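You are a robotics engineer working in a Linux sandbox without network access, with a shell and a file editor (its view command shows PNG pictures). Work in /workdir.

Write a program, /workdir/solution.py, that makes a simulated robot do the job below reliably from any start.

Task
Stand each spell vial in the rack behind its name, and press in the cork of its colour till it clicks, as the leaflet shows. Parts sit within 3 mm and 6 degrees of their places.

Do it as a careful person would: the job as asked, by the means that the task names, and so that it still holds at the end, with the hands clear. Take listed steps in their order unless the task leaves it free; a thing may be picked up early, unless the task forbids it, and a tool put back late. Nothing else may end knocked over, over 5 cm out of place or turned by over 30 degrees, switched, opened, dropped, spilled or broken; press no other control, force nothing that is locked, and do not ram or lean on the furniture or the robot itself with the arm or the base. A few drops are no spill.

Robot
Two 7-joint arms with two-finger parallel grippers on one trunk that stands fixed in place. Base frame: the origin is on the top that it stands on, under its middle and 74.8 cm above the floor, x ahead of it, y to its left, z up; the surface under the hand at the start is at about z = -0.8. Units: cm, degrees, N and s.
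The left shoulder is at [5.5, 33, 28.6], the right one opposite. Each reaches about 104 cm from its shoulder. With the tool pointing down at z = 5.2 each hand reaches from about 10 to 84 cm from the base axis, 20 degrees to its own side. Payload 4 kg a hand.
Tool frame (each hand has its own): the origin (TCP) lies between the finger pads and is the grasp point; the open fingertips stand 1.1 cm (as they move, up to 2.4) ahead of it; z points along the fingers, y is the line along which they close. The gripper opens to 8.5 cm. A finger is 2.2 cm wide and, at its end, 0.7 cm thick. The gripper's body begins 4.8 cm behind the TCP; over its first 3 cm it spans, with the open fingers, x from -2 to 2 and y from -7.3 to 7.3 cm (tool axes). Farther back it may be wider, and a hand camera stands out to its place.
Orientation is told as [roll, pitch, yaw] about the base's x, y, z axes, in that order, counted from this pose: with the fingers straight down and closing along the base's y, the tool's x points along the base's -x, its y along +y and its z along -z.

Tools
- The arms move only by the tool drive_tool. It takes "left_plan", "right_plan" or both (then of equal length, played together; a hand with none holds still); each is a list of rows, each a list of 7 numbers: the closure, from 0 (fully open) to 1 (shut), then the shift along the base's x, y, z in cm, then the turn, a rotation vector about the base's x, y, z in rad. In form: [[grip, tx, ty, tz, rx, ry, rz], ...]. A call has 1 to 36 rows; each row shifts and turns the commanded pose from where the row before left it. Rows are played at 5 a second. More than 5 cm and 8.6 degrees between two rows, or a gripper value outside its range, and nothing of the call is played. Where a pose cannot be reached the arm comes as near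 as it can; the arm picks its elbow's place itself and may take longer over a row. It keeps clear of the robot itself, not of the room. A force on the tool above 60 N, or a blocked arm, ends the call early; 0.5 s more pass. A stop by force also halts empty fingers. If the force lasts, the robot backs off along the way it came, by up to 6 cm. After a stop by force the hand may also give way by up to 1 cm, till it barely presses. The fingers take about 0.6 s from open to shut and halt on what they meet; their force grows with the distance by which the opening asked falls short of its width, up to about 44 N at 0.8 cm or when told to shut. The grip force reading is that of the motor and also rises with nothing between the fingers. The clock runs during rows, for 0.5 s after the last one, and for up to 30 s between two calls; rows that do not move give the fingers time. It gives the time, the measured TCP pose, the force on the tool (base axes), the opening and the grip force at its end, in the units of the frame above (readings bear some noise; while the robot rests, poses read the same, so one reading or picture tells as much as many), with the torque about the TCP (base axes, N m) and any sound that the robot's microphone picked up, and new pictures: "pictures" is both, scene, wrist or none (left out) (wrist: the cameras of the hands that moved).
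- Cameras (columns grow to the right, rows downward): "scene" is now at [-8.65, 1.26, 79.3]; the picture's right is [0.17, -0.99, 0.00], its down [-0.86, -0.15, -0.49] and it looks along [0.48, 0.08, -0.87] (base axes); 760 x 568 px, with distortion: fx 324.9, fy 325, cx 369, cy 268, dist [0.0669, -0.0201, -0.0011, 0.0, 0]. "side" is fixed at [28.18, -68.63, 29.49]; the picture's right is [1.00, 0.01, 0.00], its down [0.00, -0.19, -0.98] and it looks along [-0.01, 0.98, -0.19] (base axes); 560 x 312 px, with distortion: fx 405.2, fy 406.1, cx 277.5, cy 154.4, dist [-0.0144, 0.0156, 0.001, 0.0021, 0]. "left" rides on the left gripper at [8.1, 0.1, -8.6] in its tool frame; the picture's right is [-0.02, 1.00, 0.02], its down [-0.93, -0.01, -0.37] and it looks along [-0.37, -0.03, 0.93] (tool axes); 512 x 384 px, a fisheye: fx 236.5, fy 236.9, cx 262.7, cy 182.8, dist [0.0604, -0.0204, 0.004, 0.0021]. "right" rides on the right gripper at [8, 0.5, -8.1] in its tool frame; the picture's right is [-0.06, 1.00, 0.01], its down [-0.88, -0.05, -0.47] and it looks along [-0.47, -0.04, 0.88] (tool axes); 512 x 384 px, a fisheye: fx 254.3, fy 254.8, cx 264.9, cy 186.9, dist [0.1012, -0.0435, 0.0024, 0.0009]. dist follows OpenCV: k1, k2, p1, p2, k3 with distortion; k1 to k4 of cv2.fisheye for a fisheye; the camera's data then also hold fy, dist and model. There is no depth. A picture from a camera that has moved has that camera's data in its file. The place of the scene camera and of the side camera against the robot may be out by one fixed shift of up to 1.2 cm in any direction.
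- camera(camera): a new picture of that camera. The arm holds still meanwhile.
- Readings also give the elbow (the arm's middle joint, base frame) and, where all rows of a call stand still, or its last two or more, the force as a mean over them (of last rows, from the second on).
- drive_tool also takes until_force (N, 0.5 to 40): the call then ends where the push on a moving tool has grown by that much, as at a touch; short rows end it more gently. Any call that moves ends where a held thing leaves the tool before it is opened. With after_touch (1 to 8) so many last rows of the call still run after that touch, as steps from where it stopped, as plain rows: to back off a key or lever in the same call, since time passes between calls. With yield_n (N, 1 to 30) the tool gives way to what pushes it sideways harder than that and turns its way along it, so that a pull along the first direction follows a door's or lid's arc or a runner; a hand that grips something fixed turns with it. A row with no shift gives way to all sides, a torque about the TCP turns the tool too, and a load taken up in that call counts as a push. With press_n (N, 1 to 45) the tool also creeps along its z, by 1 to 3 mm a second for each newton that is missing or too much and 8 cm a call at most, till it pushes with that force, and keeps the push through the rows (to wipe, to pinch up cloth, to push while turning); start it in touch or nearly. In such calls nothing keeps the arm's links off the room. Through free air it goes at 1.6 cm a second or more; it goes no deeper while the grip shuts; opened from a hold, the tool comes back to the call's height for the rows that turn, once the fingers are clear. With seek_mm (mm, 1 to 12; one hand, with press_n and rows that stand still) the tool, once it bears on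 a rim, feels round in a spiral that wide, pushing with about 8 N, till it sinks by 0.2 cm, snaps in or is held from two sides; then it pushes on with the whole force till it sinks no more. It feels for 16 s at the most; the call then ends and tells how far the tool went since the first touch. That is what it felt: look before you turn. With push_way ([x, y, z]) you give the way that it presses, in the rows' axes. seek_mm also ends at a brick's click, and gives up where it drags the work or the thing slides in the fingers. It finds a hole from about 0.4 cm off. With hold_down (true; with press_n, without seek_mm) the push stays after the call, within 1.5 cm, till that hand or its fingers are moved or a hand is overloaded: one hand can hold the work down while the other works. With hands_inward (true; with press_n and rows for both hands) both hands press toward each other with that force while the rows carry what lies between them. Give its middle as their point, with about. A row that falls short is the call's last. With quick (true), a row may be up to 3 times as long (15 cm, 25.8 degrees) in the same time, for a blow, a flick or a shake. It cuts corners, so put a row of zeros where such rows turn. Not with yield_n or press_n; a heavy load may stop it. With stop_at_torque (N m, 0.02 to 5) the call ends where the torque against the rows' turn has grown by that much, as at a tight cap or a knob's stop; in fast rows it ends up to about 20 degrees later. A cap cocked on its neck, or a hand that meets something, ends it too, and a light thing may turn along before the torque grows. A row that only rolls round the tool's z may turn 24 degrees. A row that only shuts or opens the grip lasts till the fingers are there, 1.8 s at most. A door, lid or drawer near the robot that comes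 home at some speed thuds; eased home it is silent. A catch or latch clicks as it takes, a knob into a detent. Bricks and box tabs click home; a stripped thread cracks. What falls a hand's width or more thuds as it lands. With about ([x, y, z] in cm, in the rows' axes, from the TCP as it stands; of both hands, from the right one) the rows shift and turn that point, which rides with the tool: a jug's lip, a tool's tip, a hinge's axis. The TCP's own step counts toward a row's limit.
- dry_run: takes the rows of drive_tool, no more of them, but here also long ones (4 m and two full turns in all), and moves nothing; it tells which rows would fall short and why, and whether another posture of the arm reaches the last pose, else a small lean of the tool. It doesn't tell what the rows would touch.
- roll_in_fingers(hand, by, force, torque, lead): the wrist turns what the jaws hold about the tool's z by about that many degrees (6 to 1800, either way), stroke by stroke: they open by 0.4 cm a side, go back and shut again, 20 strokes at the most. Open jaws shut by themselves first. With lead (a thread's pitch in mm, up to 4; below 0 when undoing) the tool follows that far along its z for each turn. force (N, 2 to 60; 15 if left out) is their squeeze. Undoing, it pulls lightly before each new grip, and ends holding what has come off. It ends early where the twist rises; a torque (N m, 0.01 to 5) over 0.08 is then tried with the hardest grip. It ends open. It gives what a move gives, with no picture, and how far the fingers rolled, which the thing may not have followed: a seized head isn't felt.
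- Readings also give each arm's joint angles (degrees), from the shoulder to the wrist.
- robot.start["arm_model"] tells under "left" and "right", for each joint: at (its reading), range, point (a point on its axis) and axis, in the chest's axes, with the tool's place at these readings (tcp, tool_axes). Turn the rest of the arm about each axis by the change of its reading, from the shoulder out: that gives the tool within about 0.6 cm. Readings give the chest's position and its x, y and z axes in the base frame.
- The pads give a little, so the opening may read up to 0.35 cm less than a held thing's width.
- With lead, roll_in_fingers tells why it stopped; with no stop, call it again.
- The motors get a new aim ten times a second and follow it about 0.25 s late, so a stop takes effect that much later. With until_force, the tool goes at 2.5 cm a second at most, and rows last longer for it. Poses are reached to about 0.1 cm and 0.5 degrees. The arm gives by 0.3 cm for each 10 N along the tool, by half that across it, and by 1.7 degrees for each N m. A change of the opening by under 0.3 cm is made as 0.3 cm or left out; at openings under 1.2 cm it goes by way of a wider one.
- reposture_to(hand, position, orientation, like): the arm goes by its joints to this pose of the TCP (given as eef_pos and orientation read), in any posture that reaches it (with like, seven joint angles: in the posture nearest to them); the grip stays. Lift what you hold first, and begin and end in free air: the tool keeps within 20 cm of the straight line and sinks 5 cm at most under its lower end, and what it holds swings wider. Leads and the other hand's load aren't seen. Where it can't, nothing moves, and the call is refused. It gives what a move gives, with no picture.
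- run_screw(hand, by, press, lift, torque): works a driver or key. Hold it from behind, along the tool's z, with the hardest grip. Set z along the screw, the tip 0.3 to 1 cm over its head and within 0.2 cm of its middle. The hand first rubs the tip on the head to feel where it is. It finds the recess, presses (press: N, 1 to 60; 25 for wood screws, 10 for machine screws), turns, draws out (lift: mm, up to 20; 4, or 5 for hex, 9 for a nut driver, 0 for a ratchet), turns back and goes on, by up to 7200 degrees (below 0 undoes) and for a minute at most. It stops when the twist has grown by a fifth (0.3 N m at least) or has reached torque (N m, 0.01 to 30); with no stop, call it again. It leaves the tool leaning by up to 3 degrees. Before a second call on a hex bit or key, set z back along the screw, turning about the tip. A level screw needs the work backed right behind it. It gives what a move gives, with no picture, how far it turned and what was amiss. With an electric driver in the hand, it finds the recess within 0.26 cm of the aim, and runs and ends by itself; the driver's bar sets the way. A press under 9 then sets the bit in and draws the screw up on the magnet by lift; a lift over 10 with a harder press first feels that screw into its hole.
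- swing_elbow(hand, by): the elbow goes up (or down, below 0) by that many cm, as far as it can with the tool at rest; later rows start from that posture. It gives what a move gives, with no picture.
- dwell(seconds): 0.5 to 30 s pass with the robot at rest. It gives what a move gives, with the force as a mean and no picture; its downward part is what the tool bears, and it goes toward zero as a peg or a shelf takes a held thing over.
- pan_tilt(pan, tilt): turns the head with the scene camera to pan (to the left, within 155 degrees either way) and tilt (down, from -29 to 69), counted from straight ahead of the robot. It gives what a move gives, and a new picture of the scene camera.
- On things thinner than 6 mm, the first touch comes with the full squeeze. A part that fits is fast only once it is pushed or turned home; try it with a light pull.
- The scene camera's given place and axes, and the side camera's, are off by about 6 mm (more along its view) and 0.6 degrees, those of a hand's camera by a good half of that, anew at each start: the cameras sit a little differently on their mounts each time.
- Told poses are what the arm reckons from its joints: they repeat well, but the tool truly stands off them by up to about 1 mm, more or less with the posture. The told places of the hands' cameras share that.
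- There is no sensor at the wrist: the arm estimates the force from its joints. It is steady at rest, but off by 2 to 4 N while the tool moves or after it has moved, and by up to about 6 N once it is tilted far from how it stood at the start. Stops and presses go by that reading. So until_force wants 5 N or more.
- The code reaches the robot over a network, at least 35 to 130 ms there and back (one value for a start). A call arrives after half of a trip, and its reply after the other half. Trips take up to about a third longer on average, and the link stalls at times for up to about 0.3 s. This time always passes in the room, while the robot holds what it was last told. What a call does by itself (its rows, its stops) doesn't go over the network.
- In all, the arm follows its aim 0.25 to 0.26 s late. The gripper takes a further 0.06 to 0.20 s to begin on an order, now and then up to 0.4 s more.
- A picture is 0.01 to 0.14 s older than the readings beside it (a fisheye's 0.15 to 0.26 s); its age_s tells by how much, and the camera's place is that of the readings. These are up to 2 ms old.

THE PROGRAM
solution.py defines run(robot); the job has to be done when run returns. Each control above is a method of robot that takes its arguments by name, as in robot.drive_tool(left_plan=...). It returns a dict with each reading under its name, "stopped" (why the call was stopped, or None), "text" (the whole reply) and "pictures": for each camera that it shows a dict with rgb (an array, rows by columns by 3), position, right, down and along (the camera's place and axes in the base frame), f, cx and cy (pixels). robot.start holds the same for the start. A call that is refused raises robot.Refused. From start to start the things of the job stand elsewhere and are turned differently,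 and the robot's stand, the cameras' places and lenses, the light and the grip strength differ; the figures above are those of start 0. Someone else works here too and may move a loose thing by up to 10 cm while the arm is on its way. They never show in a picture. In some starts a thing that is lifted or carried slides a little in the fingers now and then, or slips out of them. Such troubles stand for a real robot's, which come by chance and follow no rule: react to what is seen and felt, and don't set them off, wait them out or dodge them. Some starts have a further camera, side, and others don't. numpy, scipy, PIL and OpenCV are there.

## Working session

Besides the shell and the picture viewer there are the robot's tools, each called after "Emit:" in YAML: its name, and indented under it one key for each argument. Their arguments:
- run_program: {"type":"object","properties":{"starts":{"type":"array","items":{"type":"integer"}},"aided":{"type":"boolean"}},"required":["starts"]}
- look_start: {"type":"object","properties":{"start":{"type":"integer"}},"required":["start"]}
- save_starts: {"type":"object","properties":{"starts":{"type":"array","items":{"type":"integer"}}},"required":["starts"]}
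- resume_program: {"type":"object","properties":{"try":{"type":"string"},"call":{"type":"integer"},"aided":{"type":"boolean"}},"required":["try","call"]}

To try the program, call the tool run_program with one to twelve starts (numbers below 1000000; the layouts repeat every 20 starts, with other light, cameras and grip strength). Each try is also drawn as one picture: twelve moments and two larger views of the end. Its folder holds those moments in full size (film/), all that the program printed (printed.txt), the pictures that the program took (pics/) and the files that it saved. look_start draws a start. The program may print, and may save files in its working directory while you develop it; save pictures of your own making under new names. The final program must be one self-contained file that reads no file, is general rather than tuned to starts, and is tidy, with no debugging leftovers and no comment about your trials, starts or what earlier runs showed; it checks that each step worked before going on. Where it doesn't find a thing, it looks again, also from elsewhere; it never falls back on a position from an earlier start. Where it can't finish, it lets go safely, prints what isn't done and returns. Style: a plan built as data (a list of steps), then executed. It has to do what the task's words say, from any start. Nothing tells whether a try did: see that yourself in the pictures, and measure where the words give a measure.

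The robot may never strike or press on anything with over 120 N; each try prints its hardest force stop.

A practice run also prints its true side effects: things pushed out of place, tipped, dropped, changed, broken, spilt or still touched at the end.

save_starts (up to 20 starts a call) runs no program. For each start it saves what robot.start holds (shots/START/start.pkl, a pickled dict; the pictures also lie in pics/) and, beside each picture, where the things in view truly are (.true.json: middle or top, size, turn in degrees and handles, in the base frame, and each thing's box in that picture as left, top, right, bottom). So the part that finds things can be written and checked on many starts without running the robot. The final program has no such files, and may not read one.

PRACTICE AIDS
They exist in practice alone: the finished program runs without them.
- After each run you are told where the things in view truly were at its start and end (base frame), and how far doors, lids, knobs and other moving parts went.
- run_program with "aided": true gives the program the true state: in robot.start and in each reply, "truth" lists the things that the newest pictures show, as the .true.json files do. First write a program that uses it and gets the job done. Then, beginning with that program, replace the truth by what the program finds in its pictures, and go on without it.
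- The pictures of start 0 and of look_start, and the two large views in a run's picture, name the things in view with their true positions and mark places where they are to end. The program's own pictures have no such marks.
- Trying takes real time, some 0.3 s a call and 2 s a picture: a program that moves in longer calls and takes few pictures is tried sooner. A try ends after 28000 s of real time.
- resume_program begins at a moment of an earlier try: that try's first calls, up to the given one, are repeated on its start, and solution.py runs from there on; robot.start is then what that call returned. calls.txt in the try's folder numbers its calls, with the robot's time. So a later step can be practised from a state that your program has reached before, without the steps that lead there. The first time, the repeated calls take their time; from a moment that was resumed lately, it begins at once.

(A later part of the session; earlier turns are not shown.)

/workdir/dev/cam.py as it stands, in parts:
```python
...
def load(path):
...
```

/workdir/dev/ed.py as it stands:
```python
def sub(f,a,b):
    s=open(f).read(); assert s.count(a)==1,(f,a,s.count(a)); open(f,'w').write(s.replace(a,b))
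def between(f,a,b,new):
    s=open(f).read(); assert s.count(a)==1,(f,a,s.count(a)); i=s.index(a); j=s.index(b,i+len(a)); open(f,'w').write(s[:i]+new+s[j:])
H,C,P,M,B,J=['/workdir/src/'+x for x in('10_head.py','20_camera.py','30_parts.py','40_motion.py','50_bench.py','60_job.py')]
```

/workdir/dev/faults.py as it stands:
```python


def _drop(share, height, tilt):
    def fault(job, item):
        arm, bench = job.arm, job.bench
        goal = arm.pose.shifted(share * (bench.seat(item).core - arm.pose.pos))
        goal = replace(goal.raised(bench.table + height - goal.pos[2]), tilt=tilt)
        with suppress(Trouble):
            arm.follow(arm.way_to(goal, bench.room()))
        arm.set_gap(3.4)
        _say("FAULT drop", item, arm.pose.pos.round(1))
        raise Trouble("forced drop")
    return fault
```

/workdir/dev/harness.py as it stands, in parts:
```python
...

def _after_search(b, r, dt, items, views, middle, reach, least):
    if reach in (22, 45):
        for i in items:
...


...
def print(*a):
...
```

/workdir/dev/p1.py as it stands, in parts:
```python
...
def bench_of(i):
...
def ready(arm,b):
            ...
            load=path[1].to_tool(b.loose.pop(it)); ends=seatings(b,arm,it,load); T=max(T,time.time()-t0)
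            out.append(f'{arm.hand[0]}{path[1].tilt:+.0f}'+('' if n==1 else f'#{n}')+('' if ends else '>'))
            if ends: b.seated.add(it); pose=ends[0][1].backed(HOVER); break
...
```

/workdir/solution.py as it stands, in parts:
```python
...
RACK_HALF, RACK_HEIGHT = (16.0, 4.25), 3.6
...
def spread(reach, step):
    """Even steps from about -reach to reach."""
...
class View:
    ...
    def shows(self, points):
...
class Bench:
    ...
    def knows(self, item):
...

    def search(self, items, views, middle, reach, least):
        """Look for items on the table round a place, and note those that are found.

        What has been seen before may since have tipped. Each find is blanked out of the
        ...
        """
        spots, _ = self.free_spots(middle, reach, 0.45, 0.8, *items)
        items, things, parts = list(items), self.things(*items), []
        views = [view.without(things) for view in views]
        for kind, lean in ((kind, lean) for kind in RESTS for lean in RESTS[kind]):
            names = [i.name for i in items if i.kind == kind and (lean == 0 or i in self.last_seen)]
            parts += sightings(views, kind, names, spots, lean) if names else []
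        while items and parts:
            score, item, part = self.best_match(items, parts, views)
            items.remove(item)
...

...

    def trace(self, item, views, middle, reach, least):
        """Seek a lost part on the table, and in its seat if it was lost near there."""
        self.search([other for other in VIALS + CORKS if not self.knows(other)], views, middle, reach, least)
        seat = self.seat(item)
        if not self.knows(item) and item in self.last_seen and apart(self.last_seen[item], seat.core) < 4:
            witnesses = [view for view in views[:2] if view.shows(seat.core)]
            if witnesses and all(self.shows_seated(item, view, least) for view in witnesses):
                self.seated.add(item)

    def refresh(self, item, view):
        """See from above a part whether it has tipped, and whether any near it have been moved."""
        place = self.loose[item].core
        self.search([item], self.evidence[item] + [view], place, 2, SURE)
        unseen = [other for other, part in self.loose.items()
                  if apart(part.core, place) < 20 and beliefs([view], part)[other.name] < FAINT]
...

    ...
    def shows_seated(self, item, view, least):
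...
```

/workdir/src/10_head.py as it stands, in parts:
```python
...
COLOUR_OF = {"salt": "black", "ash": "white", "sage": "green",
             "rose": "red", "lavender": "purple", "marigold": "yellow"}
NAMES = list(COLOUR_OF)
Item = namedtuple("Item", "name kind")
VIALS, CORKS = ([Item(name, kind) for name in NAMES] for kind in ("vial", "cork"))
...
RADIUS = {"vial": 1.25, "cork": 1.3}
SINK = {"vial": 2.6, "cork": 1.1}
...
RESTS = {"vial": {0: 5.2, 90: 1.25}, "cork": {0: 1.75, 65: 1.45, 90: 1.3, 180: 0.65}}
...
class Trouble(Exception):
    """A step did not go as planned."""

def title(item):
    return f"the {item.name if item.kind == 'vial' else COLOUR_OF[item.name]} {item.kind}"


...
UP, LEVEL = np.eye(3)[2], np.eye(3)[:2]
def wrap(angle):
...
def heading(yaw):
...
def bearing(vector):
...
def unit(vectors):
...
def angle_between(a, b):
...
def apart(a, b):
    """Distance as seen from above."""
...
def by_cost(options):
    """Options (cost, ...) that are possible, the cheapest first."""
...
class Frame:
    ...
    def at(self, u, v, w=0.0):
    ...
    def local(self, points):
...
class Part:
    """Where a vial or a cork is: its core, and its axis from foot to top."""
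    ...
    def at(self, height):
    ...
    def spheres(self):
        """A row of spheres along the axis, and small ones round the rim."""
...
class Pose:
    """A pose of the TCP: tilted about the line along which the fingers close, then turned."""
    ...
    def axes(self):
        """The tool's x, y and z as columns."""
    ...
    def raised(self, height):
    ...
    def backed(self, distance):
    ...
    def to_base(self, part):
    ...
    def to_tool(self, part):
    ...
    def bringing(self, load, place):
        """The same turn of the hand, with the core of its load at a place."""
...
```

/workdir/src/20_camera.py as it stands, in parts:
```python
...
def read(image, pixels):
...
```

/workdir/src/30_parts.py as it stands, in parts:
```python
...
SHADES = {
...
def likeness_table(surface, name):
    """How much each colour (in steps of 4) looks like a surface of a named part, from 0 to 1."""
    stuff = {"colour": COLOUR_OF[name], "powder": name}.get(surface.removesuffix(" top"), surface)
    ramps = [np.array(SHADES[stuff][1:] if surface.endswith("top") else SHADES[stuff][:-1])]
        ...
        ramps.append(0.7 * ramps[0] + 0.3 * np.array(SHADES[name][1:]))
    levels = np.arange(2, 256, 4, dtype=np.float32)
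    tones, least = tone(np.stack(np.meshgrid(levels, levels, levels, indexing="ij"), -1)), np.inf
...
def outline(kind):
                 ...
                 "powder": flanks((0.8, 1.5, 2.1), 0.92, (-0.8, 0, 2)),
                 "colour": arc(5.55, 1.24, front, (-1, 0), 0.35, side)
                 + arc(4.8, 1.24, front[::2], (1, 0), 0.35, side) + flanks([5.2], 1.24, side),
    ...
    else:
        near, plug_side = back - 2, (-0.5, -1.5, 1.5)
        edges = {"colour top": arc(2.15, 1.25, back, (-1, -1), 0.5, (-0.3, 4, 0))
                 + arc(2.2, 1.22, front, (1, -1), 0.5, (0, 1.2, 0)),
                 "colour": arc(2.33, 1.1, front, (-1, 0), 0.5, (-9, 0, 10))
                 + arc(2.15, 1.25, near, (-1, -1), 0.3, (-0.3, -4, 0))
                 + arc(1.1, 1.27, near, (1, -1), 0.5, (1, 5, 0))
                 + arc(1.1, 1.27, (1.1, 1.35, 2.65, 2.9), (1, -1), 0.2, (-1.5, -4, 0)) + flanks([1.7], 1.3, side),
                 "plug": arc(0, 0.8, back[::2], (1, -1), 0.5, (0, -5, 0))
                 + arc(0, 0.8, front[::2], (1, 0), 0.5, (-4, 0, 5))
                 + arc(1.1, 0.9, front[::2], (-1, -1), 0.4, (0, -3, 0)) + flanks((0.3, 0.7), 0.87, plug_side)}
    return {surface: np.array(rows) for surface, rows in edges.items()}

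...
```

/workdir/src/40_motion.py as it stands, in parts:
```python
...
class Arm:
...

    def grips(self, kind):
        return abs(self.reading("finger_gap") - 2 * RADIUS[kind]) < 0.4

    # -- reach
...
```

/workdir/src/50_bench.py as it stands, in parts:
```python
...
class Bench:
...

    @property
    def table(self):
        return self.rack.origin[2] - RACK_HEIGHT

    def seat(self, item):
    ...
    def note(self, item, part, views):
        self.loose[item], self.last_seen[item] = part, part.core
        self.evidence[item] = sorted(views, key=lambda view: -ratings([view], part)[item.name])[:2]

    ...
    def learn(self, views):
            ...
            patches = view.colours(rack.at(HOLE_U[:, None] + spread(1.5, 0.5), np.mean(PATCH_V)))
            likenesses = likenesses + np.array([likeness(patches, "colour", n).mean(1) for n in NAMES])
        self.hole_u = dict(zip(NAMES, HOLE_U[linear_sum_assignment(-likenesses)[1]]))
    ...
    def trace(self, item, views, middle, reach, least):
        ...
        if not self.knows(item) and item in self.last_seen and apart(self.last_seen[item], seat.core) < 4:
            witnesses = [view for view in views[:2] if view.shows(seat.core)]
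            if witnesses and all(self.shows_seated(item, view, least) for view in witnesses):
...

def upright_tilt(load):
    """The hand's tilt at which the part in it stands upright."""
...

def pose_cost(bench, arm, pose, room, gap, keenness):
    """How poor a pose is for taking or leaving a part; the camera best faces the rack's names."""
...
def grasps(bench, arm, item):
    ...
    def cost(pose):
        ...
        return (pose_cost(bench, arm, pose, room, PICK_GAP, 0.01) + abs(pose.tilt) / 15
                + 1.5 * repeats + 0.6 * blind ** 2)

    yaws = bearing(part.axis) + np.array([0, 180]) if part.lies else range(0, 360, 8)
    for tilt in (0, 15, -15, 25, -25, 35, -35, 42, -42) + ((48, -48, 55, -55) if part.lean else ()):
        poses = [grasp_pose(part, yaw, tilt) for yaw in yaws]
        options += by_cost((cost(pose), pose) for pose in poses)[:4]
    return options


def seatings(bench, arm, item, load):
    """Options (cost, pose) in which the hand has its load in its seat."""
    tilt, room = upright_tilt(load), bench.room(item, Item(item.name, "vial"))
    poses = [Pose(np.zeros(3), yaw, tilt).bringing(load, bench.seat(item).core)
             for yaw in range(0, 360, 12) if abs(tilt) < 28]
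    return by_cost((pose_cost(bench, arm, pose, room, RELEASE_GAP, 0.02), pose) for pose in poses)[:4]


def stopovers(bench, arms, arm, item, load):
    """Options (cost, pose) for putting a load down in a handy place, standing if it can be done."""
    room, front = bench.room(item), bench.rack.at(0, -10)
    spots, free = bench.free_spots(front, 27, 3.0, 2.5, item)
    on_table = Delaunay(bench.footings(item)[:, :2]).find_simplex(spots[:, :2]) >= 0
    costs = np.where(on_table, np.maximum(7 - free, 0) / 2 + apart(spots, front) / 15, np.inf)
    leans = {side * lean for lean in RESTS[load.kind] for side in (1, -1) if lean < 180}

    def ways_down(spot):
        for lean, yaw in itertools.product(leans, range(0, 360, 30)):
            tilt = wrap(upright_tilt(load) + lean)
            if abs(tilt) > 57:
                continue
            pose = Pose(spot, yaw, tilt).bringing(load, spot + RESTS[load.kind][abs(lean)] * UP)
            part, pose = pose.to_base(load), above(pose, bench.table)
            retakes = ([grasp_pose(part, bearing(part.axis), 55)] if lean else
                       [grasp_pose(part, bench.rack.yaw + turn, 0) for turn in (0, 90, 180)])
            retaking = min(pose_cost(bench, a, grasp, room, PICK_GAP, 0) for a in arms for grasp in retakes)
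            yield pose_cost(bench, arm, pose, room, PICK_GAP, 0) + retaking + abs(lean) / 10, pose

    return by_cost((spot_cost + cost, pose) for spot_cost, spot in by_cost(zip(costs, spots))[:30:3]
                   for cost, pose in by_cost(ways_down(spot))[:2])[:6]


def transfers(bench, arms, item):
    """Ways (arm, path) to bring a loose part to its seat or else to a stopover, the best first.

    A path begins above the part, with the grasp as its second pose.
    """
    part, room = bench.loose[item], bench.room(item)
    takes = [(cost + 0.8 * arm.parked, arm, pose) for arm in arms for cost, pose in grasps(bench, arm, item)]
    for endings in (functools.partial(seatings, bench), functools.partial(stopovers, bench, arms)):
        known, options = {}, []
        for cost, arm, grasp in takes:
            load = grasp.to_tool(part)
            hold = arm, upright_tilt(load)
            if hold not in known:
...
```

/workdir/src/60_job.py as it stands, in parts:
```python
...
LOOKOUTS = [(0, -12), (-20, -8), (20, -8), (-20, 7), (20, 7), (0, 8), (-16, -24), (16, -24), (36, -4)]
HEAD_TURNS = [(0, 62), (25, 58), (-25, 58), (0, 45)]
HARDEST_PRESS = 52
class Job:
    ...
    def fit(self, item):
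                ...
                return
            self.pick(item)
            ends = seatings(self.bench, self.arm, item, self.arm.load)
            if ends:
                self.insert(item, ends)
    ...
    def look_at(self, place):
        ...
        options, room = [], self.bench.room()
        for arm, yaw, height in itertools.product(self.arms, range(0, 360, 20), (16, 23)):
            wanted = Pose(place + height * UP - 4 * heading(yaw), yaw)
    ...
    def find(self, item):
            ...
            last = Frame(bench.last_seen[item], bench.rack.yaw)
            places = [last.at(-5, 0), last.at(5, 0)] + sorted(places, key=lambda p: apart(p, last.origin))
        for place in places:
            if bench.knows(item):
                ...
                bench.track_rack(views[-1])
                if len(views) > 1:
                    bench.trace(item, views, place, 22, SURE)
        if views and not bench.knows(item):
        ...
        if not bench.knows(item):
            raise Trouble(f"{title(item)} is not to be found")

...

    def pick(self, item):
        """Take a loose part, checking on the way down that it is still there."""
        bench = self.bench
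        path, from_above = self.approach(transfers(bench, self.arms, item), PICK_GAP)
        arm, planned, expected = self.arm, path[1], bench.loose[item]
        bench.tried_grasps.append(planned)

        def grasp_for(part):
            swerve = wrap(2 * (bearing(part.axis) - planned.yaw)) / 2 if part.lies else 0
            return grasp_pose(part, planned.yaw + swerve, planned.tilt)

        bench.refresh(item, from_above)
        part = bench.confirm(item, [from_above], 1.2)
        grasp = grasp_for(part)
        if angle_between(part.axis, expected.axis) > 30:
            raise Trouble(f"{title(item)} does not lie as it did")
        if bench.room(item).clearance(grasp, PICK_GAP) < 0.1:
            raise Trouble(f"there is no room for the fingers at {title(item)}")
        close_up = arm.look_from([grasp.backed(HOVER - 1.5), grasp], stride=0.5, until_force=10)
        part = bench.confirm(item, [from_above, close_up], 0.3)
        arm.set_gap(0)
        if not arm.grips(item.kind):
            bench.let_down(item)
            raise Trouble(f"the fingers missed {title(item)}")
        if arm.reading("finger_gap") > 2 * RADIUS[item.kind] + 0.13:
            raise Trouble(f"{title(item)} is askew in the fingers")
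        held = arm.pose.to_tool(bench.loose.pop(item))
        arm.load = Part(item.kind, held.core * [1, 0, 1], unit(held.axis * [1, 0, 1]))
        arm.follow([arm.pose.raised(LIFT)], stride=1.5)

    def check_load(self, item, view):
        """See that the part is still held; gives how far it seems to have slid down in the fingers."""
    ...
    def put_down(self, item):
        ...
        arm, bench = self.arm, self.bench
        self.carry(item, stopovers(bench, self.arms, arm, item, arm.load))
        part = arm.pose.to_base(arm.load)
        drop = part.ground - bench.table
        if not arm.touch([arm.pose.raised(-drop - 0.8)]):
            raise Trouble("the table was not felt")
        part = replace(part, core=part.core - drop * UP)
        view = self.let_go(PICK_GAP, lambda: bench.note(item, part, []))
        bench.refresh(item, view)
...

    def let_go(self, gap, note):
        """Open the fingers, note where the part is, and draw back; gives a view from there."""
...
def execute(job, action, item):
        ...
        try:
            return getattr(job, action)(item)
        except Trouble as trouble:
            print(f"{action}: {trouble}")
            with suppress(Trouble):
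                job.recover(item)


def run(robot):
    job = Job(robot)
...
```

View /workdir/pics/m.png

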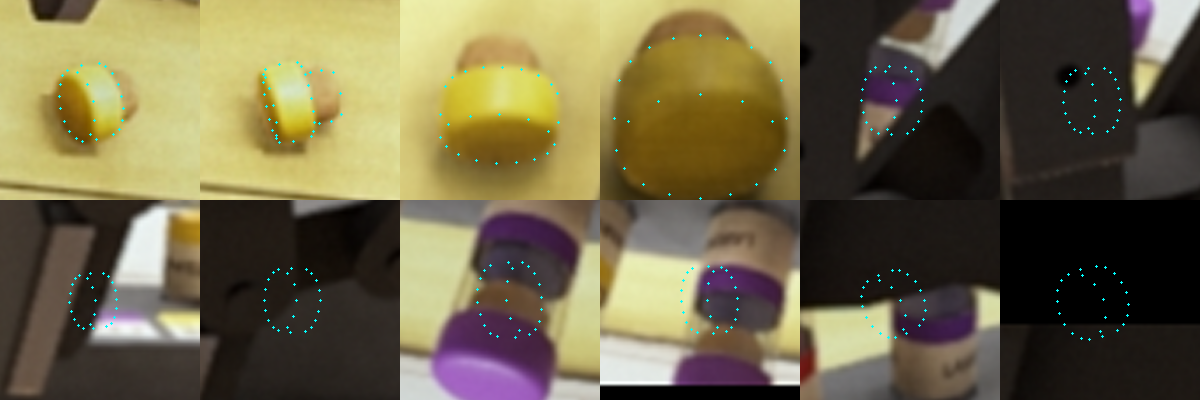

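```bash
cd /workdir/dev && python3 - <<'E'
from ed import *
between(B,'def upright_tilt(load)','def pose_cost','''def resting_tilts(load):
    """For each lean at which the part in the hand can be put down, the hand's tilt."""
    tilts = np.arange(-57.0, 58.0)
    leans = np.degrees(np.arccos(np.clip([heading(t)[:2] @ [-load.axis[2], load.axis[0]] for t in tilts], -1, 1)))
    best = {lean: np.argmin(np.abs(leans - lean) + np.abs(tilts) / 20) for lean in RESTS[load.kind]}
    return {lean: tilts[k] for lean, k in best.items() if abs(leans[k] - lean) < 3 and lean < 180}


''')
between(B,"    yaws = bearing(part.axis) + np.array([0, 180])",'def transfers(','''    for tilt in (0, 15, -15, 25, -25, 35, -35, 42, -42) + ((48, -48, 55, -55) if part.lean else ()):
        spacing = 8 if not part.lies else 15 if item in CORKS and abs(tilt) < 20 else 180
        poses = [grasp_pose(part, bearing(part.axis) + turn, tilt) for turn in range(0, 360, spacing)]
        options += by_cost((cost(pose), pose) for pose in poses)[:4]
    return options


def seatings(bench, arm, item, load):
    """Options (cost, pose) in which the hand has its load in its seat."""
    tilt, room = resting_tilts(load).get(0, 90), bench.room(item, Item(item.name, "vial"))
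    poses = [Pose(np.zeros(3), yaw, tilt).bringing(load, bench.seat(item).core)
             for yaw in range(0, 360, 12) if abs(tilt) < 28]
    return by_cost((pose_cost(bench, arm, pose, room, RELEASE_GAP, 0.02), pose) for pose in poses)[:4]


def stopovers(bench, arms, arm, item, load):
    """Options (cost, pose) for putting a load down in a handy place, standing if it can be done."""
    room, front = bench.room(item), bench.rack.at(0, -10)
    spots, free = bench.free_spots(front, 27, 3.0, 2.5, item)
    on_table = Delaunay(bench.footings(item)[:, :2]).find_simplex(spots[:, :2]) >= 0
    costs = np.where(on_table, np.maximum(7 - free, 0) / 2 + apart(spots, front) / 15, np.inf)
    tilts = resting_tilts(load)

    def ways_down(spot):
        for lean, yaw in itertools.product(tilts, range(0, 360, 30)):
            pose = Pose(spot, yaw, tilts[lean]).bringing(load, spot + RESTS[load.kind][lean] * UP)
            part, pose = pose.to_base(load), above(pose, bench.table)
            retakes = ([grasp_pose(part, bearing(part.axis), 42)] if lean else
                       [grasp_pose(part, bench.rack.yaw + turn, 0) for turn in (0, 90, 180)])
            retaking = min(pose_cost(bench, a, grasp, room, PICK_GAP, 0) for a in arms for grasp in retakes)
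            yield pose_cost(bench, arm, pose, room, PICK_GAP, 0) + retaking + lean / 10, pose

    return by_cost((spot_cost + cost, pose) for spot_cost, spot in by_cost(zip(costs, spots))[:30:3]
                   for cost, pose in by_cost(ways_down(spot))[:2])[:6]


''')
sub(B,'''                + 1.5 * repeats + 0.6 * blind ** 2)''','''                + 1.5 * repeats + 0.6 * blind ** 2 + 3 * crosswise(pose, part))''')
sub(B,'''def resting_tilts(load):''','''def crosswise(pose, part):
    """Whether the fingers meet a part's ends: such a grip only serves to bring it into the open."""
    return abs(part.axis @ pose.axes[:, 1]) > 0.2


def resting_tilts(load):''')
between(B,'def transfers(','        known, options','''def transfers(bench, arms, item):
    """Ways (arm, path) to bring a standing part to its seat, else to a stopover, the best first.

    A path begins above the part, with the grasp as its second pose.
    """
    part, room = bench.loose[item], bench.room(item)
    takes = [(cost + 0.8 * arm.parked, arm, pose) for arm in arms for cost, pose in grasps(bench, arm, item)]
    to_seat, to_stopover = functools.partial(seatings, bench), functools.partial(stopovers, bench, arms)
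    for endings in [to_stopover] if part.lean else [to_seat, to_stopover]:
''')
sub(B,'hold = arm, upright_tilt(load)','hold = arm, *load.axis.round(2)')
sub(H,'''def title(item)''','''class DeadEnd(Trouble):
    """Trying the step again at once would not help."""


def title(item)''')
sub(J,'''            self.pick(item)
            ends = seatings(self.bench, self.arm, item, self.arm.load)
''','''            stood = self.pick(item).lean == 0
            ends = seatings(self.bench, self.arm, item, self.arm.load) if stood else []
''')
between(J,'    def pick(self','    def check_load','''    def pick(self, item):
        """Take a loose part, checking on the way down that it is still there; tells how it rested."""
        bench = self.bench
        path, from_above = self.approach(transfers(bench, self.arms, item), PICK_GAP)
        arm, planned, expected = self.arm, path[1], bench.loose[item]
        bench.tried_grasps.append(planned)
        bench.refresh(item, from_above)
        part = bench.confirm(item, [from_above], 1.2)
        if angle_between(part.axis, expected.axis) > 22:
            raise Trouble(f"{title(item)} does not lie as it seemed to")
        swerve = part.lies * wrap(bearing(part.axis) - bearing(expected.axis))
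        grasp = grasp_pose(part, planned.yaw + swerve, planned.tilt)
        if bench.room(item).clearance(grasp, PICK_GAP) < 0.1:
            raise Trouble(f"there is no room for the fingers at {title(item)}")
        close_up = arm.look_from([grasp.backed(HOVER - 1.5), grasp], stride=0.5, until_force=10)
        rough, part = crosswise(grasp, part), bench.confirm(item, [from_above, close_up], 0.3)
        arm.set_gap(0)
        if not arm.grips:
            bench.let_down(item)
            raise Trouble(f"the fingers missed {title(item)}")
        if arm.reading("finger_gap") > 2 * RADIUS[item.kind] + 0.13 and not rough:
            bench.forget(item, part.core)
            raise Trouble(f"{title(item)} is askew in the fingers")
        held = arm.pose.to_tool(bench.loose.pop(item))
        arm.load = Part(item.kind, held.core * [1, 0, 1], unit(held.axis * [1, rough, 1]))
        arm.follow([arm.pose.raised(LIFT)], stride=1.5)
        return part

''')
sub(M,'''    def grips(self, kind):
        return abs(self.reading("finger_gap") - 2 * RADIUS[kind]) < 0.4
''','''    @property
    def grips(self):
        return 2.1 < self.reading("finger_gap") < 3.5
''')
s=open(J).read().replace('arm.grips(item.kind)','arm.grips'); open(J,'w').write(s)
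between(J,'        part = arm.pose.to_base(arm.load)\n        drop','    def let_go','''        part = arm.pose.to_base(arm.load)
        if not arm.touch([arm.pose.raised(bench.table - part.ground - 0.8)]):
            raise Trouble("the table was not felt")
        self.let_go(PICK_GAP, lambda: bench.forget(item, part.core))

''')
sub(J,'''            places = [last.at(-5, 0), last.at(5, 0)] + sorted(places, key=lambda p: apart(p, last.origin))
''','''            places = [last.at(u, v) for u, v in SIDES] + sorted(places, key=lambda p: apart(p, last.origin))
''')
sub(J,'''                if len(views) > 1:
                    bench.trace(item, views, place, 22, SURE)''','''                if len(views) >= len(SIDES):
                    bench.trace(item, views, place, 22, SURE)''')
sub(J,'''HEAD_TURNS =''','''SIDES = [(-12, 1), (12, 1), (0, -7)]    # and such places round where it was last seen
HEAD_TURNS =''')
sub(J,'range(0, 360, 20), (16, 23))','range(0, 360, 20), (12.5, 16, 23))')
sub(J,'raise Trouble(f"{title(item)} is not to be found")','raise DeadEnd(f"{title(item)} is not to be found")')
sub(J,'''                job.recover(item)
''','''                job.recover(item)
            if isinstance(trouble, DeadEnd):
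                return
''')
sub(J,'''            return getattr(job, action)(item)
''','''            getattr(job, action)(item)
            return
''')
sub(B,'[item.name])[:2]','[item.name])[:3]')
sub(B,'for view in views[:2] if','for view in views[:3] if')
E
python3 d8.py '012_start48:sage:cork:[58,59,60]'
cat > p5.py <<'E'
# Monte Carlo: can the planner recover a dropped part?
from p1 import *
kind=sys.argv[1]; rng=np.random.default_rng(int(sys.argv[2])); res=[]
for i in range(20):
  for rep in range(int(sys.argv[3])):
    job,b=bench_of(i); k=rng.integers(6); it=Item(NAMES[k],kind); ALL=VIALS+CORKS
    for o in ALL[:ALL.index(it)]: b.loose.pop(o,None); b.seated.add(o)
    src=b.loose.pop(it).core; things=b.things()
    while True:
        lean=rng.choice([0,65,65,90,90,180] if kind=='cork' else [90]); c,s,_=heading(lean)
        p=src+rng.uniform(0,1)*(b.seat(it).core-src)+rng.normal(0,3,3); p[2]=b.table+RESTS[kind][lean]; part=Part(kind,p,c*UP+s*heading(rng.uniform(0,360))); sp=part.spheres()
        if (np.linalg.norm(things[:,None,:2]-sp[:,:2],axis=2)-things[:,None,3]-sp[:,3])[things[:,2]<b.table+5].min()>-.1 and b.leaflet.local(p)[1]<0: break
    b.loose[it]=part; b.make_room(p,FINGER_ROOM); out=[]; t0=time.time(); ok=False
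    for a in job.arms: a.parked=True
    for n in range(5):
        got=next(((arm,path) for arm,path in itertools.islice(transfers(b,job.arms,it),40) if arm.route(ready(arm,b),path[0],b.room(),PICK_GAP)),None)
        if not got: break
        arm,path=got; q=b.loose.pop(it); load=path[1].to_tool(q); out.append(f'{arm.hand[0]}{path[1].tilt:+.0f}'+'x'*int(crosswise(path[1],q)))
        if q.lean==0 and seatings(b,arm,it,load): ok=True; break
        q=stopovers(b,job.arms,arm,it,load)[0][1].to_base(load); c,s,_=heading(q.lean); b.loose[it]=Part(kind,np.r_[q.core[:2],b.table+RESTS[kind][q.lean]],c*UP+s*heading(bearing(q.axis)))
    res.append(ok)
    if not ok: print('FAIL',i,it.name,'lean',lean,'uv',np.round(b.rack.local(p),1),'axis',round(wrap(bearing(part.axis)-b.rack.yaw)),'near %.1f'%min([apart(p,o.core) for j,o in b.loose.items() if j!=it]+[99]),'leaf %.1f'%b.leaflet.local(p)[1],out,'grasps',[len(grasps(b,a,it)) for a in job.arms],'%.0fs'%(time.time()-t0),flush=True)
print(kind,np.mean(res),len(res))
E
(timeout 560 python3 p5.py cork 1 3 > /tmp/p5c.txt &  timeout 560 python3 p5.py vial 1 2 > /tmp/p5v.txt; wait); cat /tmp/p5c.txt /tmp/p5v.txt
```

```text
012_start48:sage:cork:[58,59,60] [15.5 -0.4  0.6] 180 0 0.53
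   58 0.43 colour w14 c0.77 l0.19 [ 85 103  69]/[152 128  91] | plug w12 c0.55 l0.88 [178 135  78]/[148 149 107]
   59 0.56 colour w14 c0.78 l0.37 [ 78 106  64]/[148 122  84] | plug w12 c0.59 l0.88 [176 134  77]/[126 134  90]
   60 0.49 colour w13 c0.71 l0.30 [ 85 110  73]/[144 120  84] | plug w12 c0.58 l0.92 [174 132  75]/[130 137  97]
FAIL 2 salt lean 90 uv [-18.6 -12.7] axis 94 near 4.3 leaf -26.8 [] grasps [0, 0] 0s
FAIL 4 ash lean 90 uv [20.8  7.8] axis -37 near 4.0 leaf -9.6 [] grasps [0, 0] 0s
FAIL 4 lavender lean 90 uv [-22.8   4. ] axis 138 near 11.7 leaf -11.9 ['r+0', 'r+0', 'r+0', 'r+0', 'r+0'] grasps [11, 0] 79s
FAIL 5 sage lean 90 uv [-19.   -2.8] axis -33 near 9.2 leaf -11.5 [] grasps [0, 0] 0s
FAIL 5 ash lean 90 uv [16.  6.] axis -172 near 6.5 leaf -11.5 [] grasps [0, 0] 0s
FAIL 7 salt lean 90 uv [ -9.5 -17.4] axis 49 near 3.3 leaf -34.3 [] grasps [0, 0] 0s
FAIL 9 sage lean 90 uv [-16.5   8.3] axis -87 near 4.5 leaf -8.4 [] grasps [0, 0] 0s
FAIL 10 sage lean 90 uv [-19.   -2.3] axis -77 near 7.8 leaf -16.8 [] grasps [0, 0] 0s
```

```bash
cd /workdir/dev && python3 - <<'E'
from ed import *
between(P,'    stuff = {','    levels =','''    stuff = {"band": COLOUR_OF[name], "cap": COLOUR_OF[name], "powder": name}.get(surface.split()[0], surface)
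    ramps = [np.array(SHADES[stuff][1:] if surface.endswith("top") else SHADES[stuff][:-1])]
    if neighbour := {"ring": name, "cap brim": "paper"}.get(surface):     # thin ones get tinted
        ramps += [0.7 * ramps[0] + 0.3 * np.array(shade) for shade in SHADES[neighbour][:3]]
''')
sub(P,'"colour": arc(5.55, 1.24, front','"band": arc(5.55, 1.24, front')
between(P,'''        near, plug_side = back''','''    return {surface''','''        near, plug_side = back - 2, (-0.5, -1.5, 1.5)
        edges = {"cap top": arc(2.15, 1.25, back, (-1, -1), 0.5, (-0.3, 4, 0))
                 + arc(2.2, 1.22, front, (1, -1), 0.5, (0, 1.2, 0)),
                 "cap": arc(2.33, 1.1, front, (-1, 0), 0.5, (-9, 0, 10))
                 + arc(1.1, 1.27, near, (1, -1), 0.5, (1, 5, 0)) + flanks([1.7], 1.3, side),
                 "cap brim": arc(2.15, 1.25, near, (-1, -1), 0.3, (-0.3, -4, 0))
                 + arc(1.1, 1.27, (1.1, 1.35, 2.65, 2.9), (1, -1), 0.2, (-1.5, -4, 0)),
                 "plug": arc(0, 0.8, back[::2], (1, -1), 0.5, (0, -5, 0))
                 + arc(0, 0.8, front[::2], (1, 0), 0.5, (-4, 0, 5)) + flanks((0.3, 0.7), 0.87, plug_side)
                 + arc(1.1, 0.9, front[::2], (-1, -1), 0.4, (0, -3, 0))}
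''')
sub(B,'likeness(patches, "colour", n)','likeness(patches, "band", n)')
between(B,'def stopovers(','def transfers(','''def stopovers(bench, arms, lean, arm, item, load):
    """Options (cost, pose) for putting a load down with some lean, where it is handy to take again."""
    room, front, tilt = bench.room(item), bench.rack.at(0, -10), resting_tilts(load).get(lean)
    if tilt is None:
        return []
    spots, free = bench.free_spots(front, 27, 3.0, 2.5, item)
    on_table = Delaunay(bench.footings(item)[:, :2]).find_simplex(spots[:, :2]) >= 0
    costs = np.where(on_table, np.maximum(7 - free, 0) / 2 + apart(spots, front) / 15, np.inf)

    def way_down(spot, yaw):
        pose = Pose(spot, yaw, tilt).bringing(load, spot + RESTS[load.kind][lean] * UP)
        part, pose = pose.to_base(load), above(pose, bench.table)
        cost = pose_cost(bench, arm, pose, room, PICK_GAP, 0)
        if cost == np.inf or room.clearance(pose, PICK_GAP, load) < 0.3:
            return np.inf, pose
        retakes = ([grasp_pose(part, bearing(part.axis), 42)] if lean else
                   [grasp_pose(part, bench.rack.yaw + turn, 0) for turn in (0, 90, 180)])
        return cost + min(pose_cost(bench, a, grasp, room, PICK_GAP, 0) for a in arms for grasp in retakes), pose

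    return by_cost((spot_cost + cost, pose) for spot_cost, spot in by_cost(zip(costs, spots))[:30:3]
                   for cost, pose in by_cost(way_down(spot, yaw) for yaw in range(0, 360, 30))[:2])[:6]


''')
s=open(B).read(); s=s[:s.index('    takes = [(cost + 0.8')]+'''    takes = by_cost((cost + 0.8 * arm.parked, arm, pose) for arm in arms for cost, pose in grasps(bench, arm, item))

    def options(endings):
        known = {}
        for cost, arm, grasp in takes:
            load = grasp.to_tool(part)
            hold = arm, *load.axis.round(2)
            if hold not in known:
                known[hold] = endings(arm, item, load)
            if known[hold]:
                yield cost + known[hold][0][0], arm, grasp, known[hold]

    goals = [functools.partial(stopovers, bench, arms, lean) for lean in RESTS[item.kind]]
    for pending in map(options, goals if part.lean else [functools.partial(seatings, bench)] + goals):
        while batch := by_cost(itertools.islice(pending, 12)):
            for _, arm, grasp, ends in batch:
                routes = (arm.route(grasp.raised(LIFT), end.raised(SINK[item.kind] + LIFT), room, 0,
                                    grasp.to_tool(part), margins=[2 * NARROW_BERTH]) for _, end in ends)
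                if carry := next(filter(None, routes), None):
                    yield arm, [grasp.backed(HOVER), grasp] + carry


'''; open(B,'w').write(s)
sub(J,'''        self.carry(item, stopovers(bench, self.arms, arm, item, arm.load))
''','''        self.carry(item, (end for lean in RESTS[item.kind]
                          for end in stopovers(bench, self.arms, lean, arm, item, arm.load)))
''')
E
python3 d8.py '012_start48:sage:cork:[58,59,60]'
(timeout 500 python3 p5.py cork 1 3 > /tmp/p5c.txt & python3 b1.py '008*' '009*' '011*' > /tmp/b1_new.txt; python3 p1.py $(seq 0 19); wait); cat /tmp/p5c.txt; tail -8 /tmp/b1_new.txt
```

```text
012_start48:sage:cork:[58,59,60] [15.5 -0.4  0.6] 180 0 0.86
   58 0.80 cap w1 c0.68 l0.18 [109 133  98]/[178 149 107] | cap brim w13 c0.79 l0.77 [82 99 65]/[152 127  90] | plug w12 c0.56 l0.87 [177 134  78]/[147 149 107]
   59 0.82 cap w1 c0.71 l0.31 [ 90 120  79]/[156 128  86] | cap brim w13 c0.80 l0.81 [ 76 104  62]/[149 122  84] | plug w12 c0.61 l0.90 [175 133  76]/[125 133  90]
   60 0.79 cap brim w13 c0.73 l0.87 [ 83 108  71]/[144 120  84] | plug w12 c0.59 l0.91 [173 131  75]/[129 136  97]
0 T1.1 r-15 r+0 r+0 r+0 l+0 l+0 r+0 l+15 l+0 l+0 l+15 l+15
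1 T1.1 r+0 r+0 r+0 l+0 l+0 l+0 r+0 r+0 r+0 r+0 r+0 r+0
2 T1.2 r-15 r+0 r+0 l+0 r+0 r+0 r+15 r+0 l+0 l+0 l+0 l+15
3 T1.1 r-25 r+0 r-25 l+0 r-15 r+0 r+0 r+0 r+0 r+0 r+0 l+0
vial survey       sal 80-95 f54| ash 75-105 f89| sag 58-89 f43| ros 72-86 f36| lav 86-93 f32| mar 78-95 f48|
vial hover   0.15 sal 73-97 f67| ash 92-110 f48| sag 72-89 f41| ros 75-88 f33| lav 83-94 f0| mar 81-94 f42|
vial around  0.16 sal 81-106 f50| ash 79-87 f44| sag 67-91 f29| ros 68-97 f29| lav 76-94 f0| mar 72-96 f31|
vial done    0.11 sal 93-104 f0| ash 100-109 f0| sag 77-85 f0| ros 73-90 f0| lav 80-93 f0| mar 78-102 f0|
cork survey       sal 91-104 f66| ash 93-114 f61| sag 79-94 f6| ros 75-94 f6| lav 93-100 f6| mar 75-95 f64|
cork hover   0.16 sal 91-103 f39| ash 91-109 f49| sag 87-98 f0| ros 71-95 f5| lav 91-99 f0| mar 73-107 f24|
cork around  0.17 sal 69-91 f11| ash 61-98 f36| sag 29-96 f0| ros 76-91 f7| lav 0-90 f0| mar 70-104 f34|
cork done    0.16 sal 86-106 f0| ash 70-106 f0| sag 86-93 f0| ros 81-97 f0| lav 92-97 f0| mar 91-104 f0|Traceback (most recent call last):
  File "/workdir/dev/p5.py", line 20, in <module>
    q=stopovers(b,job.arms,arm,it,load)[0][1].to_base(load); c,s,_=heading(q.lean); b.loose[it]=Part(kind,np.r_[q.core[:2],b.table+RESTS[kind][q.lean]],c*UP+s*heading(bearing(q.axis)))
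      ~~~~~~~~~^^^^^^^^^^^^^^^^^^^^^^^^
TypeError: stopovers() missing 1 required positional argument: 'load'
Traceback (most recent call last):
  File "/workdir/dev/p1.py", line 37, in <module>
    end=stopovers(b,job.arms,arm,it,load)[0][1]; b.loose[it]=end.to_base(load); pose=end.backed(HOVER)
        ~~~~~~~~~^^^^^^^^^^^^^^^^^^^^^^^^
TypeError: stopovers() missing 1 required positional argument: 'load'
```

```bash
cd /workdir/dev && sed -i 's/stopovers(b,job.arms,arm,it,load)\[0\]\[1\]/next(e for l in RESTS[it.kind] for e in stopovers(b,job.arms,l,arm,it,load))[1]/' p1.py p5.py && (timeout 560 python3 p5.py cork 1 3 > /tmp/p5c.txt & timeout 560 python3 p1.py $(seq 4 19); wait); cat /tmp/p5c.txt
```

```text
4 T1.4 r-25 l+0 l-42> r+0 l+0 r+0 r+0 r+0 r+0 r+15 r+0 r+15 r+0
5 T1.6 r+0 l+0 l+0 l+0 l+0 l+0 l+25 r+0 l+15 r+0 r+0 r+15
6 T1.4 r+0 l-25 l+0 l-25 l+0 l+0 l+0 r+0 r+15 r+0 r+15 l+0
7 T1.5 r+0 r+0 l+0 l+0 l+15 l+0 l+0 r+0 r+0 r+0 l+0 l+15
8 T1.2 r-25 l+0 r+0 l+0 l+0 l+0 l+0 r+0 r+15 r+0 r+0 r+15
9 T1.2 r-15 r+0 l+0 l+0 l+0 l+0 l+15 r+0 r+0 r+0 l+0 l+0
10 T1.4 r-15 r+0 r+15 r+0 l+0 l+0 l+15 r+0 r+0 r+0 l+15 l+15
11 T1.0 l+15 l+0 l+15 l+0 l+0 l+0 r+0 r+0 r+0 r+0 l+0 l+0
12 T10.9 r+0 r+15 r+25 r+0 r-25 r+0 r+0 r-25 r+25 r+0 r+15 r+0
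13 T1.5 r+0 r+0 r+15 l+0 l+0 l+0 l+0 l+0 l+0 r+0 r+15 r+0
14 T1.2 r-15 r+0 r+15 l+0 l+0 l+0 r+0 r+0 r+0 r+0 r+0 r+0
15 T1.5 r+0 l-15 l+0 l+0 l+0 l-15 l+0 r+0 l+0 l+0 l+15 l+0
16 T1.1 r+0 r+0 r+0 l+0 l+0 l+0 l+0 r+0 r+0 r+0 r+0 r+0
17 T1.5 r+0 r+0 r+0 l+0 l+0 l+0 l+0 r+0 r+0 r+0 r+15 r+0
18 T1.2 r+0 r+0 r+15 l+0 l+0 l+0 l+0 r+0 l+0 r+0 r+0 r+0
19 T1.1 r+0 r+0 r+0 l+0 l+15 l+0 l+0 r+0 r+0 r+0 r+0 r+0
FAIL 5 lavender lean 180 uv [1.8 9.7] axis 110 near 3.0 leaf -4.5 [] grasps [3, 3] 3s
FAIL 6 rose lean 90 uv [-5.4 -5.8] axis 2 near 15.0 leaf -21.6 [] grasps [0, 0] 0s
FAIL 7 marigold lean 90 uv [9.5 6.2] axis -128 near 99.0 leaf -10.7 [] grasps [0, 0] 0s
FAIL 9 marigold lean 65 uv [ 8.9 10.6] axis 43 near 99.0 leaf -2.6 [] grasps [0, 0] 0s
FAIL 13 marigold lean 180 uv [15.   5.9] axis -4 near 99.0 leaf -10.2 [] grasps [19, 12] 2s
FAIL 15 marigold lean 180 uv [17.7  0.5] axis 83 near 99.0 leaf -13.6 [] grasps [1, 1] 2s
FAIL 16 lavender lean 180 uv [ 5.3 10.2] axis 1 near 6.2 leaf -6.1 [] grasps [20, 20] 3s
FAIL 19 marigold lean 180 uv [4.  8.1] axis -132 near 99.0 leaf -7.4 [] grasps [12, 13] 3s
cork 0.8666666666666667 60
```

```bash
cd /workdir/dev && python3 - <<'E'
from ed import *
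sub(B,' < 3 and lean < 180}',' < 3}')
sub(B,'''    def search(self, items, views, middle, reach, least):
        """Look for items on the table round a place, and note those that are found.
''','''    def search(self, items, views, middle, reach, least, on_rack=False):
        """Look for items round a place, on the table or on the rack's top, and note what is found.
''')
sub(B,'''        spots, _ = self.free_spots(middle, reach, 0.45, 0.8, *items)
        items, things, parts = list(items), self.things(*items), []
''','''        items, things, parts = list(items), self.things(*items), []
        if on_rack:
            spots = self.rack.at(*np.meshgrid(*(spread(half, 0.45) for half in RACK_HALF))).reshape(-1, 3)
            spots, things = spots[apart(spots, middle) < reach], things[things[:, 2] > self.rack.origin[2]]
        else:
            spots, _ = self.free_spots(middle, reach, 0.45, 0.8, *items)
''')
between(B,'    def trace(','    def refresh','''    def trace(self, item, views, middle, reach, least):
        """Seek a lost part on the table; then in its seat, if it was lost there; then on the rack."""
        self.search([other for other in VIALS + CORKS if not self.knows(other)], views, middle, reach, least)
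        if self.knows(item) or item not in self.last_seen:
            return
        seat = self.seat(item)
        witnesses = [view for view in views[:3] if view.shows(seat.core)]
        if apart(self.last_seen[item], seat.core) < 4 and witnesses and all(
                self.shows_seated(item, view, least) for view in witnesses):
            self.seated.add(item)
        else:
            self.search([item], views, self.rack.origin, 20, SURE, on_rack=True)

''')
sub(B,'''        self.search([item], self.evidence[item] + [view], place, 2, SURE)
''','''        self.search([item], self.evidence[item] + [view], place, 2, SURE, self.loose[item].ground > self.table + 2)
''')
s=open('harness.py').read().replace('middle, reach, least):\n    if reach in (22, 45):','middle, reach, least, on_rack=False):\n    if reach in (20, 22, 45):'); open('harness.py','w').write(s)
E
cd .. && cat src/[1-6]*.py dev/faults.py > solution.py && cat >> solution.py <<'E'
_FAULTS = {("salt", "vial"): _drop(.3, 14, 20), ("ash", "vial"): _drop(.8, 17, 0), ("rose", "vial"): _drop(.4, 15, -15),
           ("salt", "cork"): _drop(.2, 14, 45), ("ash", "cork"): _drop(.75, 15, 10), ("sage", "cork"): _drop(.3, 13, -35),
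           ("rose", "cork"): _drop(.7, 15, 30), ("lavender", "cork"): _drop(.2, 14, -30), ("marigold", "cork"): _drop(.1, 13, -40)}
E
cat dev/harness.py >> solution.py
```

```text
(no output)
```

Emit:
run_program:
  starts: [33]
  aided: true

```text
start 33: the program ran to its end; ended at 2868 s after 823 calls; force stops 0; side effects: none; picture: runs/013_start33/film.png
truly, at the start (base frame, cm): salt vial middle [23.4, 20.4, 3.6], turned -68.0 degrees; ash vial middle [36.9, -34.4, 3.6], turned -130.0 degrees; sage vial middle [22.4, 31.6, 3.6], turned -155.0 degrees; rose vial middle [28.8, -30.1, 3.6], turned -75.0 degrees; lavender vial middle [34.8, 19.9, 3.6], turned -98.0 degrees; marigold vial middle [22.2, -26.2, 3.6], turned 83.0 degrees; black cork middle [21.0, -6.1, 1.0], turned -94.0 degrees; white cork middle [25.0, 1.4, 1.0], turned -1.0 degrees; green cork middle [21.6, -15.4, 1.0], turned -92.0 degrees; red cork middle [23.3, 9.6, 1.0], turned -130.0 degrees; purple cork middle [42.2, 0.0, 1.0], turned -112.0 degrees; yellow cork middle [40.3, -18.3, 1.0], turned 84.0 degrees; leaflet middle [57.1, -6.9, 13.1], turned -100.0 degrees; vial rack middle [32.2, -3.3, 1.6], turned -102.0 degrees; votive candle middle [28.7, -53.6, 1.6], turned -80.0 degrees
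truly, at the end (base frame, cm): salt vial middle [36.2, 8.6, 4.6], turned -78.0 degrees; ash vial middle [35.3, 3.7, 4.6], turned 166.0 degrees; sage vial middle [34.2, -1.2, 4.6], turned 176.0 degrees; rose vial middle [33.3, -6.2, 4.6], turned 67.0 degrees; lavender vial middle [32.2, -11.0, 4.6], turned -66.0 degrees; marigold vial middle [31.1, -15.9, 4.6], turned 155.0 degrees; black cork middle [26.3, -3.8, 1.0], turned -129.0 degrees; white cork middle [35.3, 3.7, 8.4], turned 3.0 degrees; green cork middle [34.2, -1.2, 8.4], turned 154.0 degrees; red cork middle [32.0, 0.0, 4.7], turned -110.0 degrees; purple cork middle [32.2, -11.0, 8.4], turned 50.0 degrees; yellow cork middle [31.1, -15.9, 8.4], turned 27.0 degrees
fit: forced drop
fit: forced drop
fit: forced drop
solution.py:533: RuntimeWarning: divide by zero encountered in divide
  verdicts.append(((total / seen) ** 2, view.scale(cores) * np.clip(2 * seen / whole - 1, 0, 1)))
fit: forced drop
fit: no arm has a clear way there
fit: no arm has a clear way there
fit: no arm has a clear way there
fit: no arm has a clear way there
fit: no arm has a clear way there
fit: forced drop
fit: forced drop
fit: the red cork is not where it was
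fit: forced drop
fit: no arm has a clear way there
fit: no arm has a clear way there
fit: no arm has a clear way there
fit: no arm has a clear way there
fit: forced drop
fit: the left arm was stopped in row 22 (left hand): the arm was blocked (upper arm on something outside); the
fit: forced drop
fit: the yellow cork is askew in the fingers
fit: no arm has a clear way there
fit: no arm has a clear way there
fit: no arm has a clear way there
fit: no arm has a clear way there
fit: no arm has a clear way there
fit: no arm has a clear way there
fit: no arm has a clear way there
fit: no arm has a clear way there
fit: no arm has a clear way there
fit: no arm has a clear way there
fit: no arm has a clear way there
fit: no arm has a clear way there
Not done: the black cork is not in its place; the red cork is not in its place; the black cork has not clicked
```

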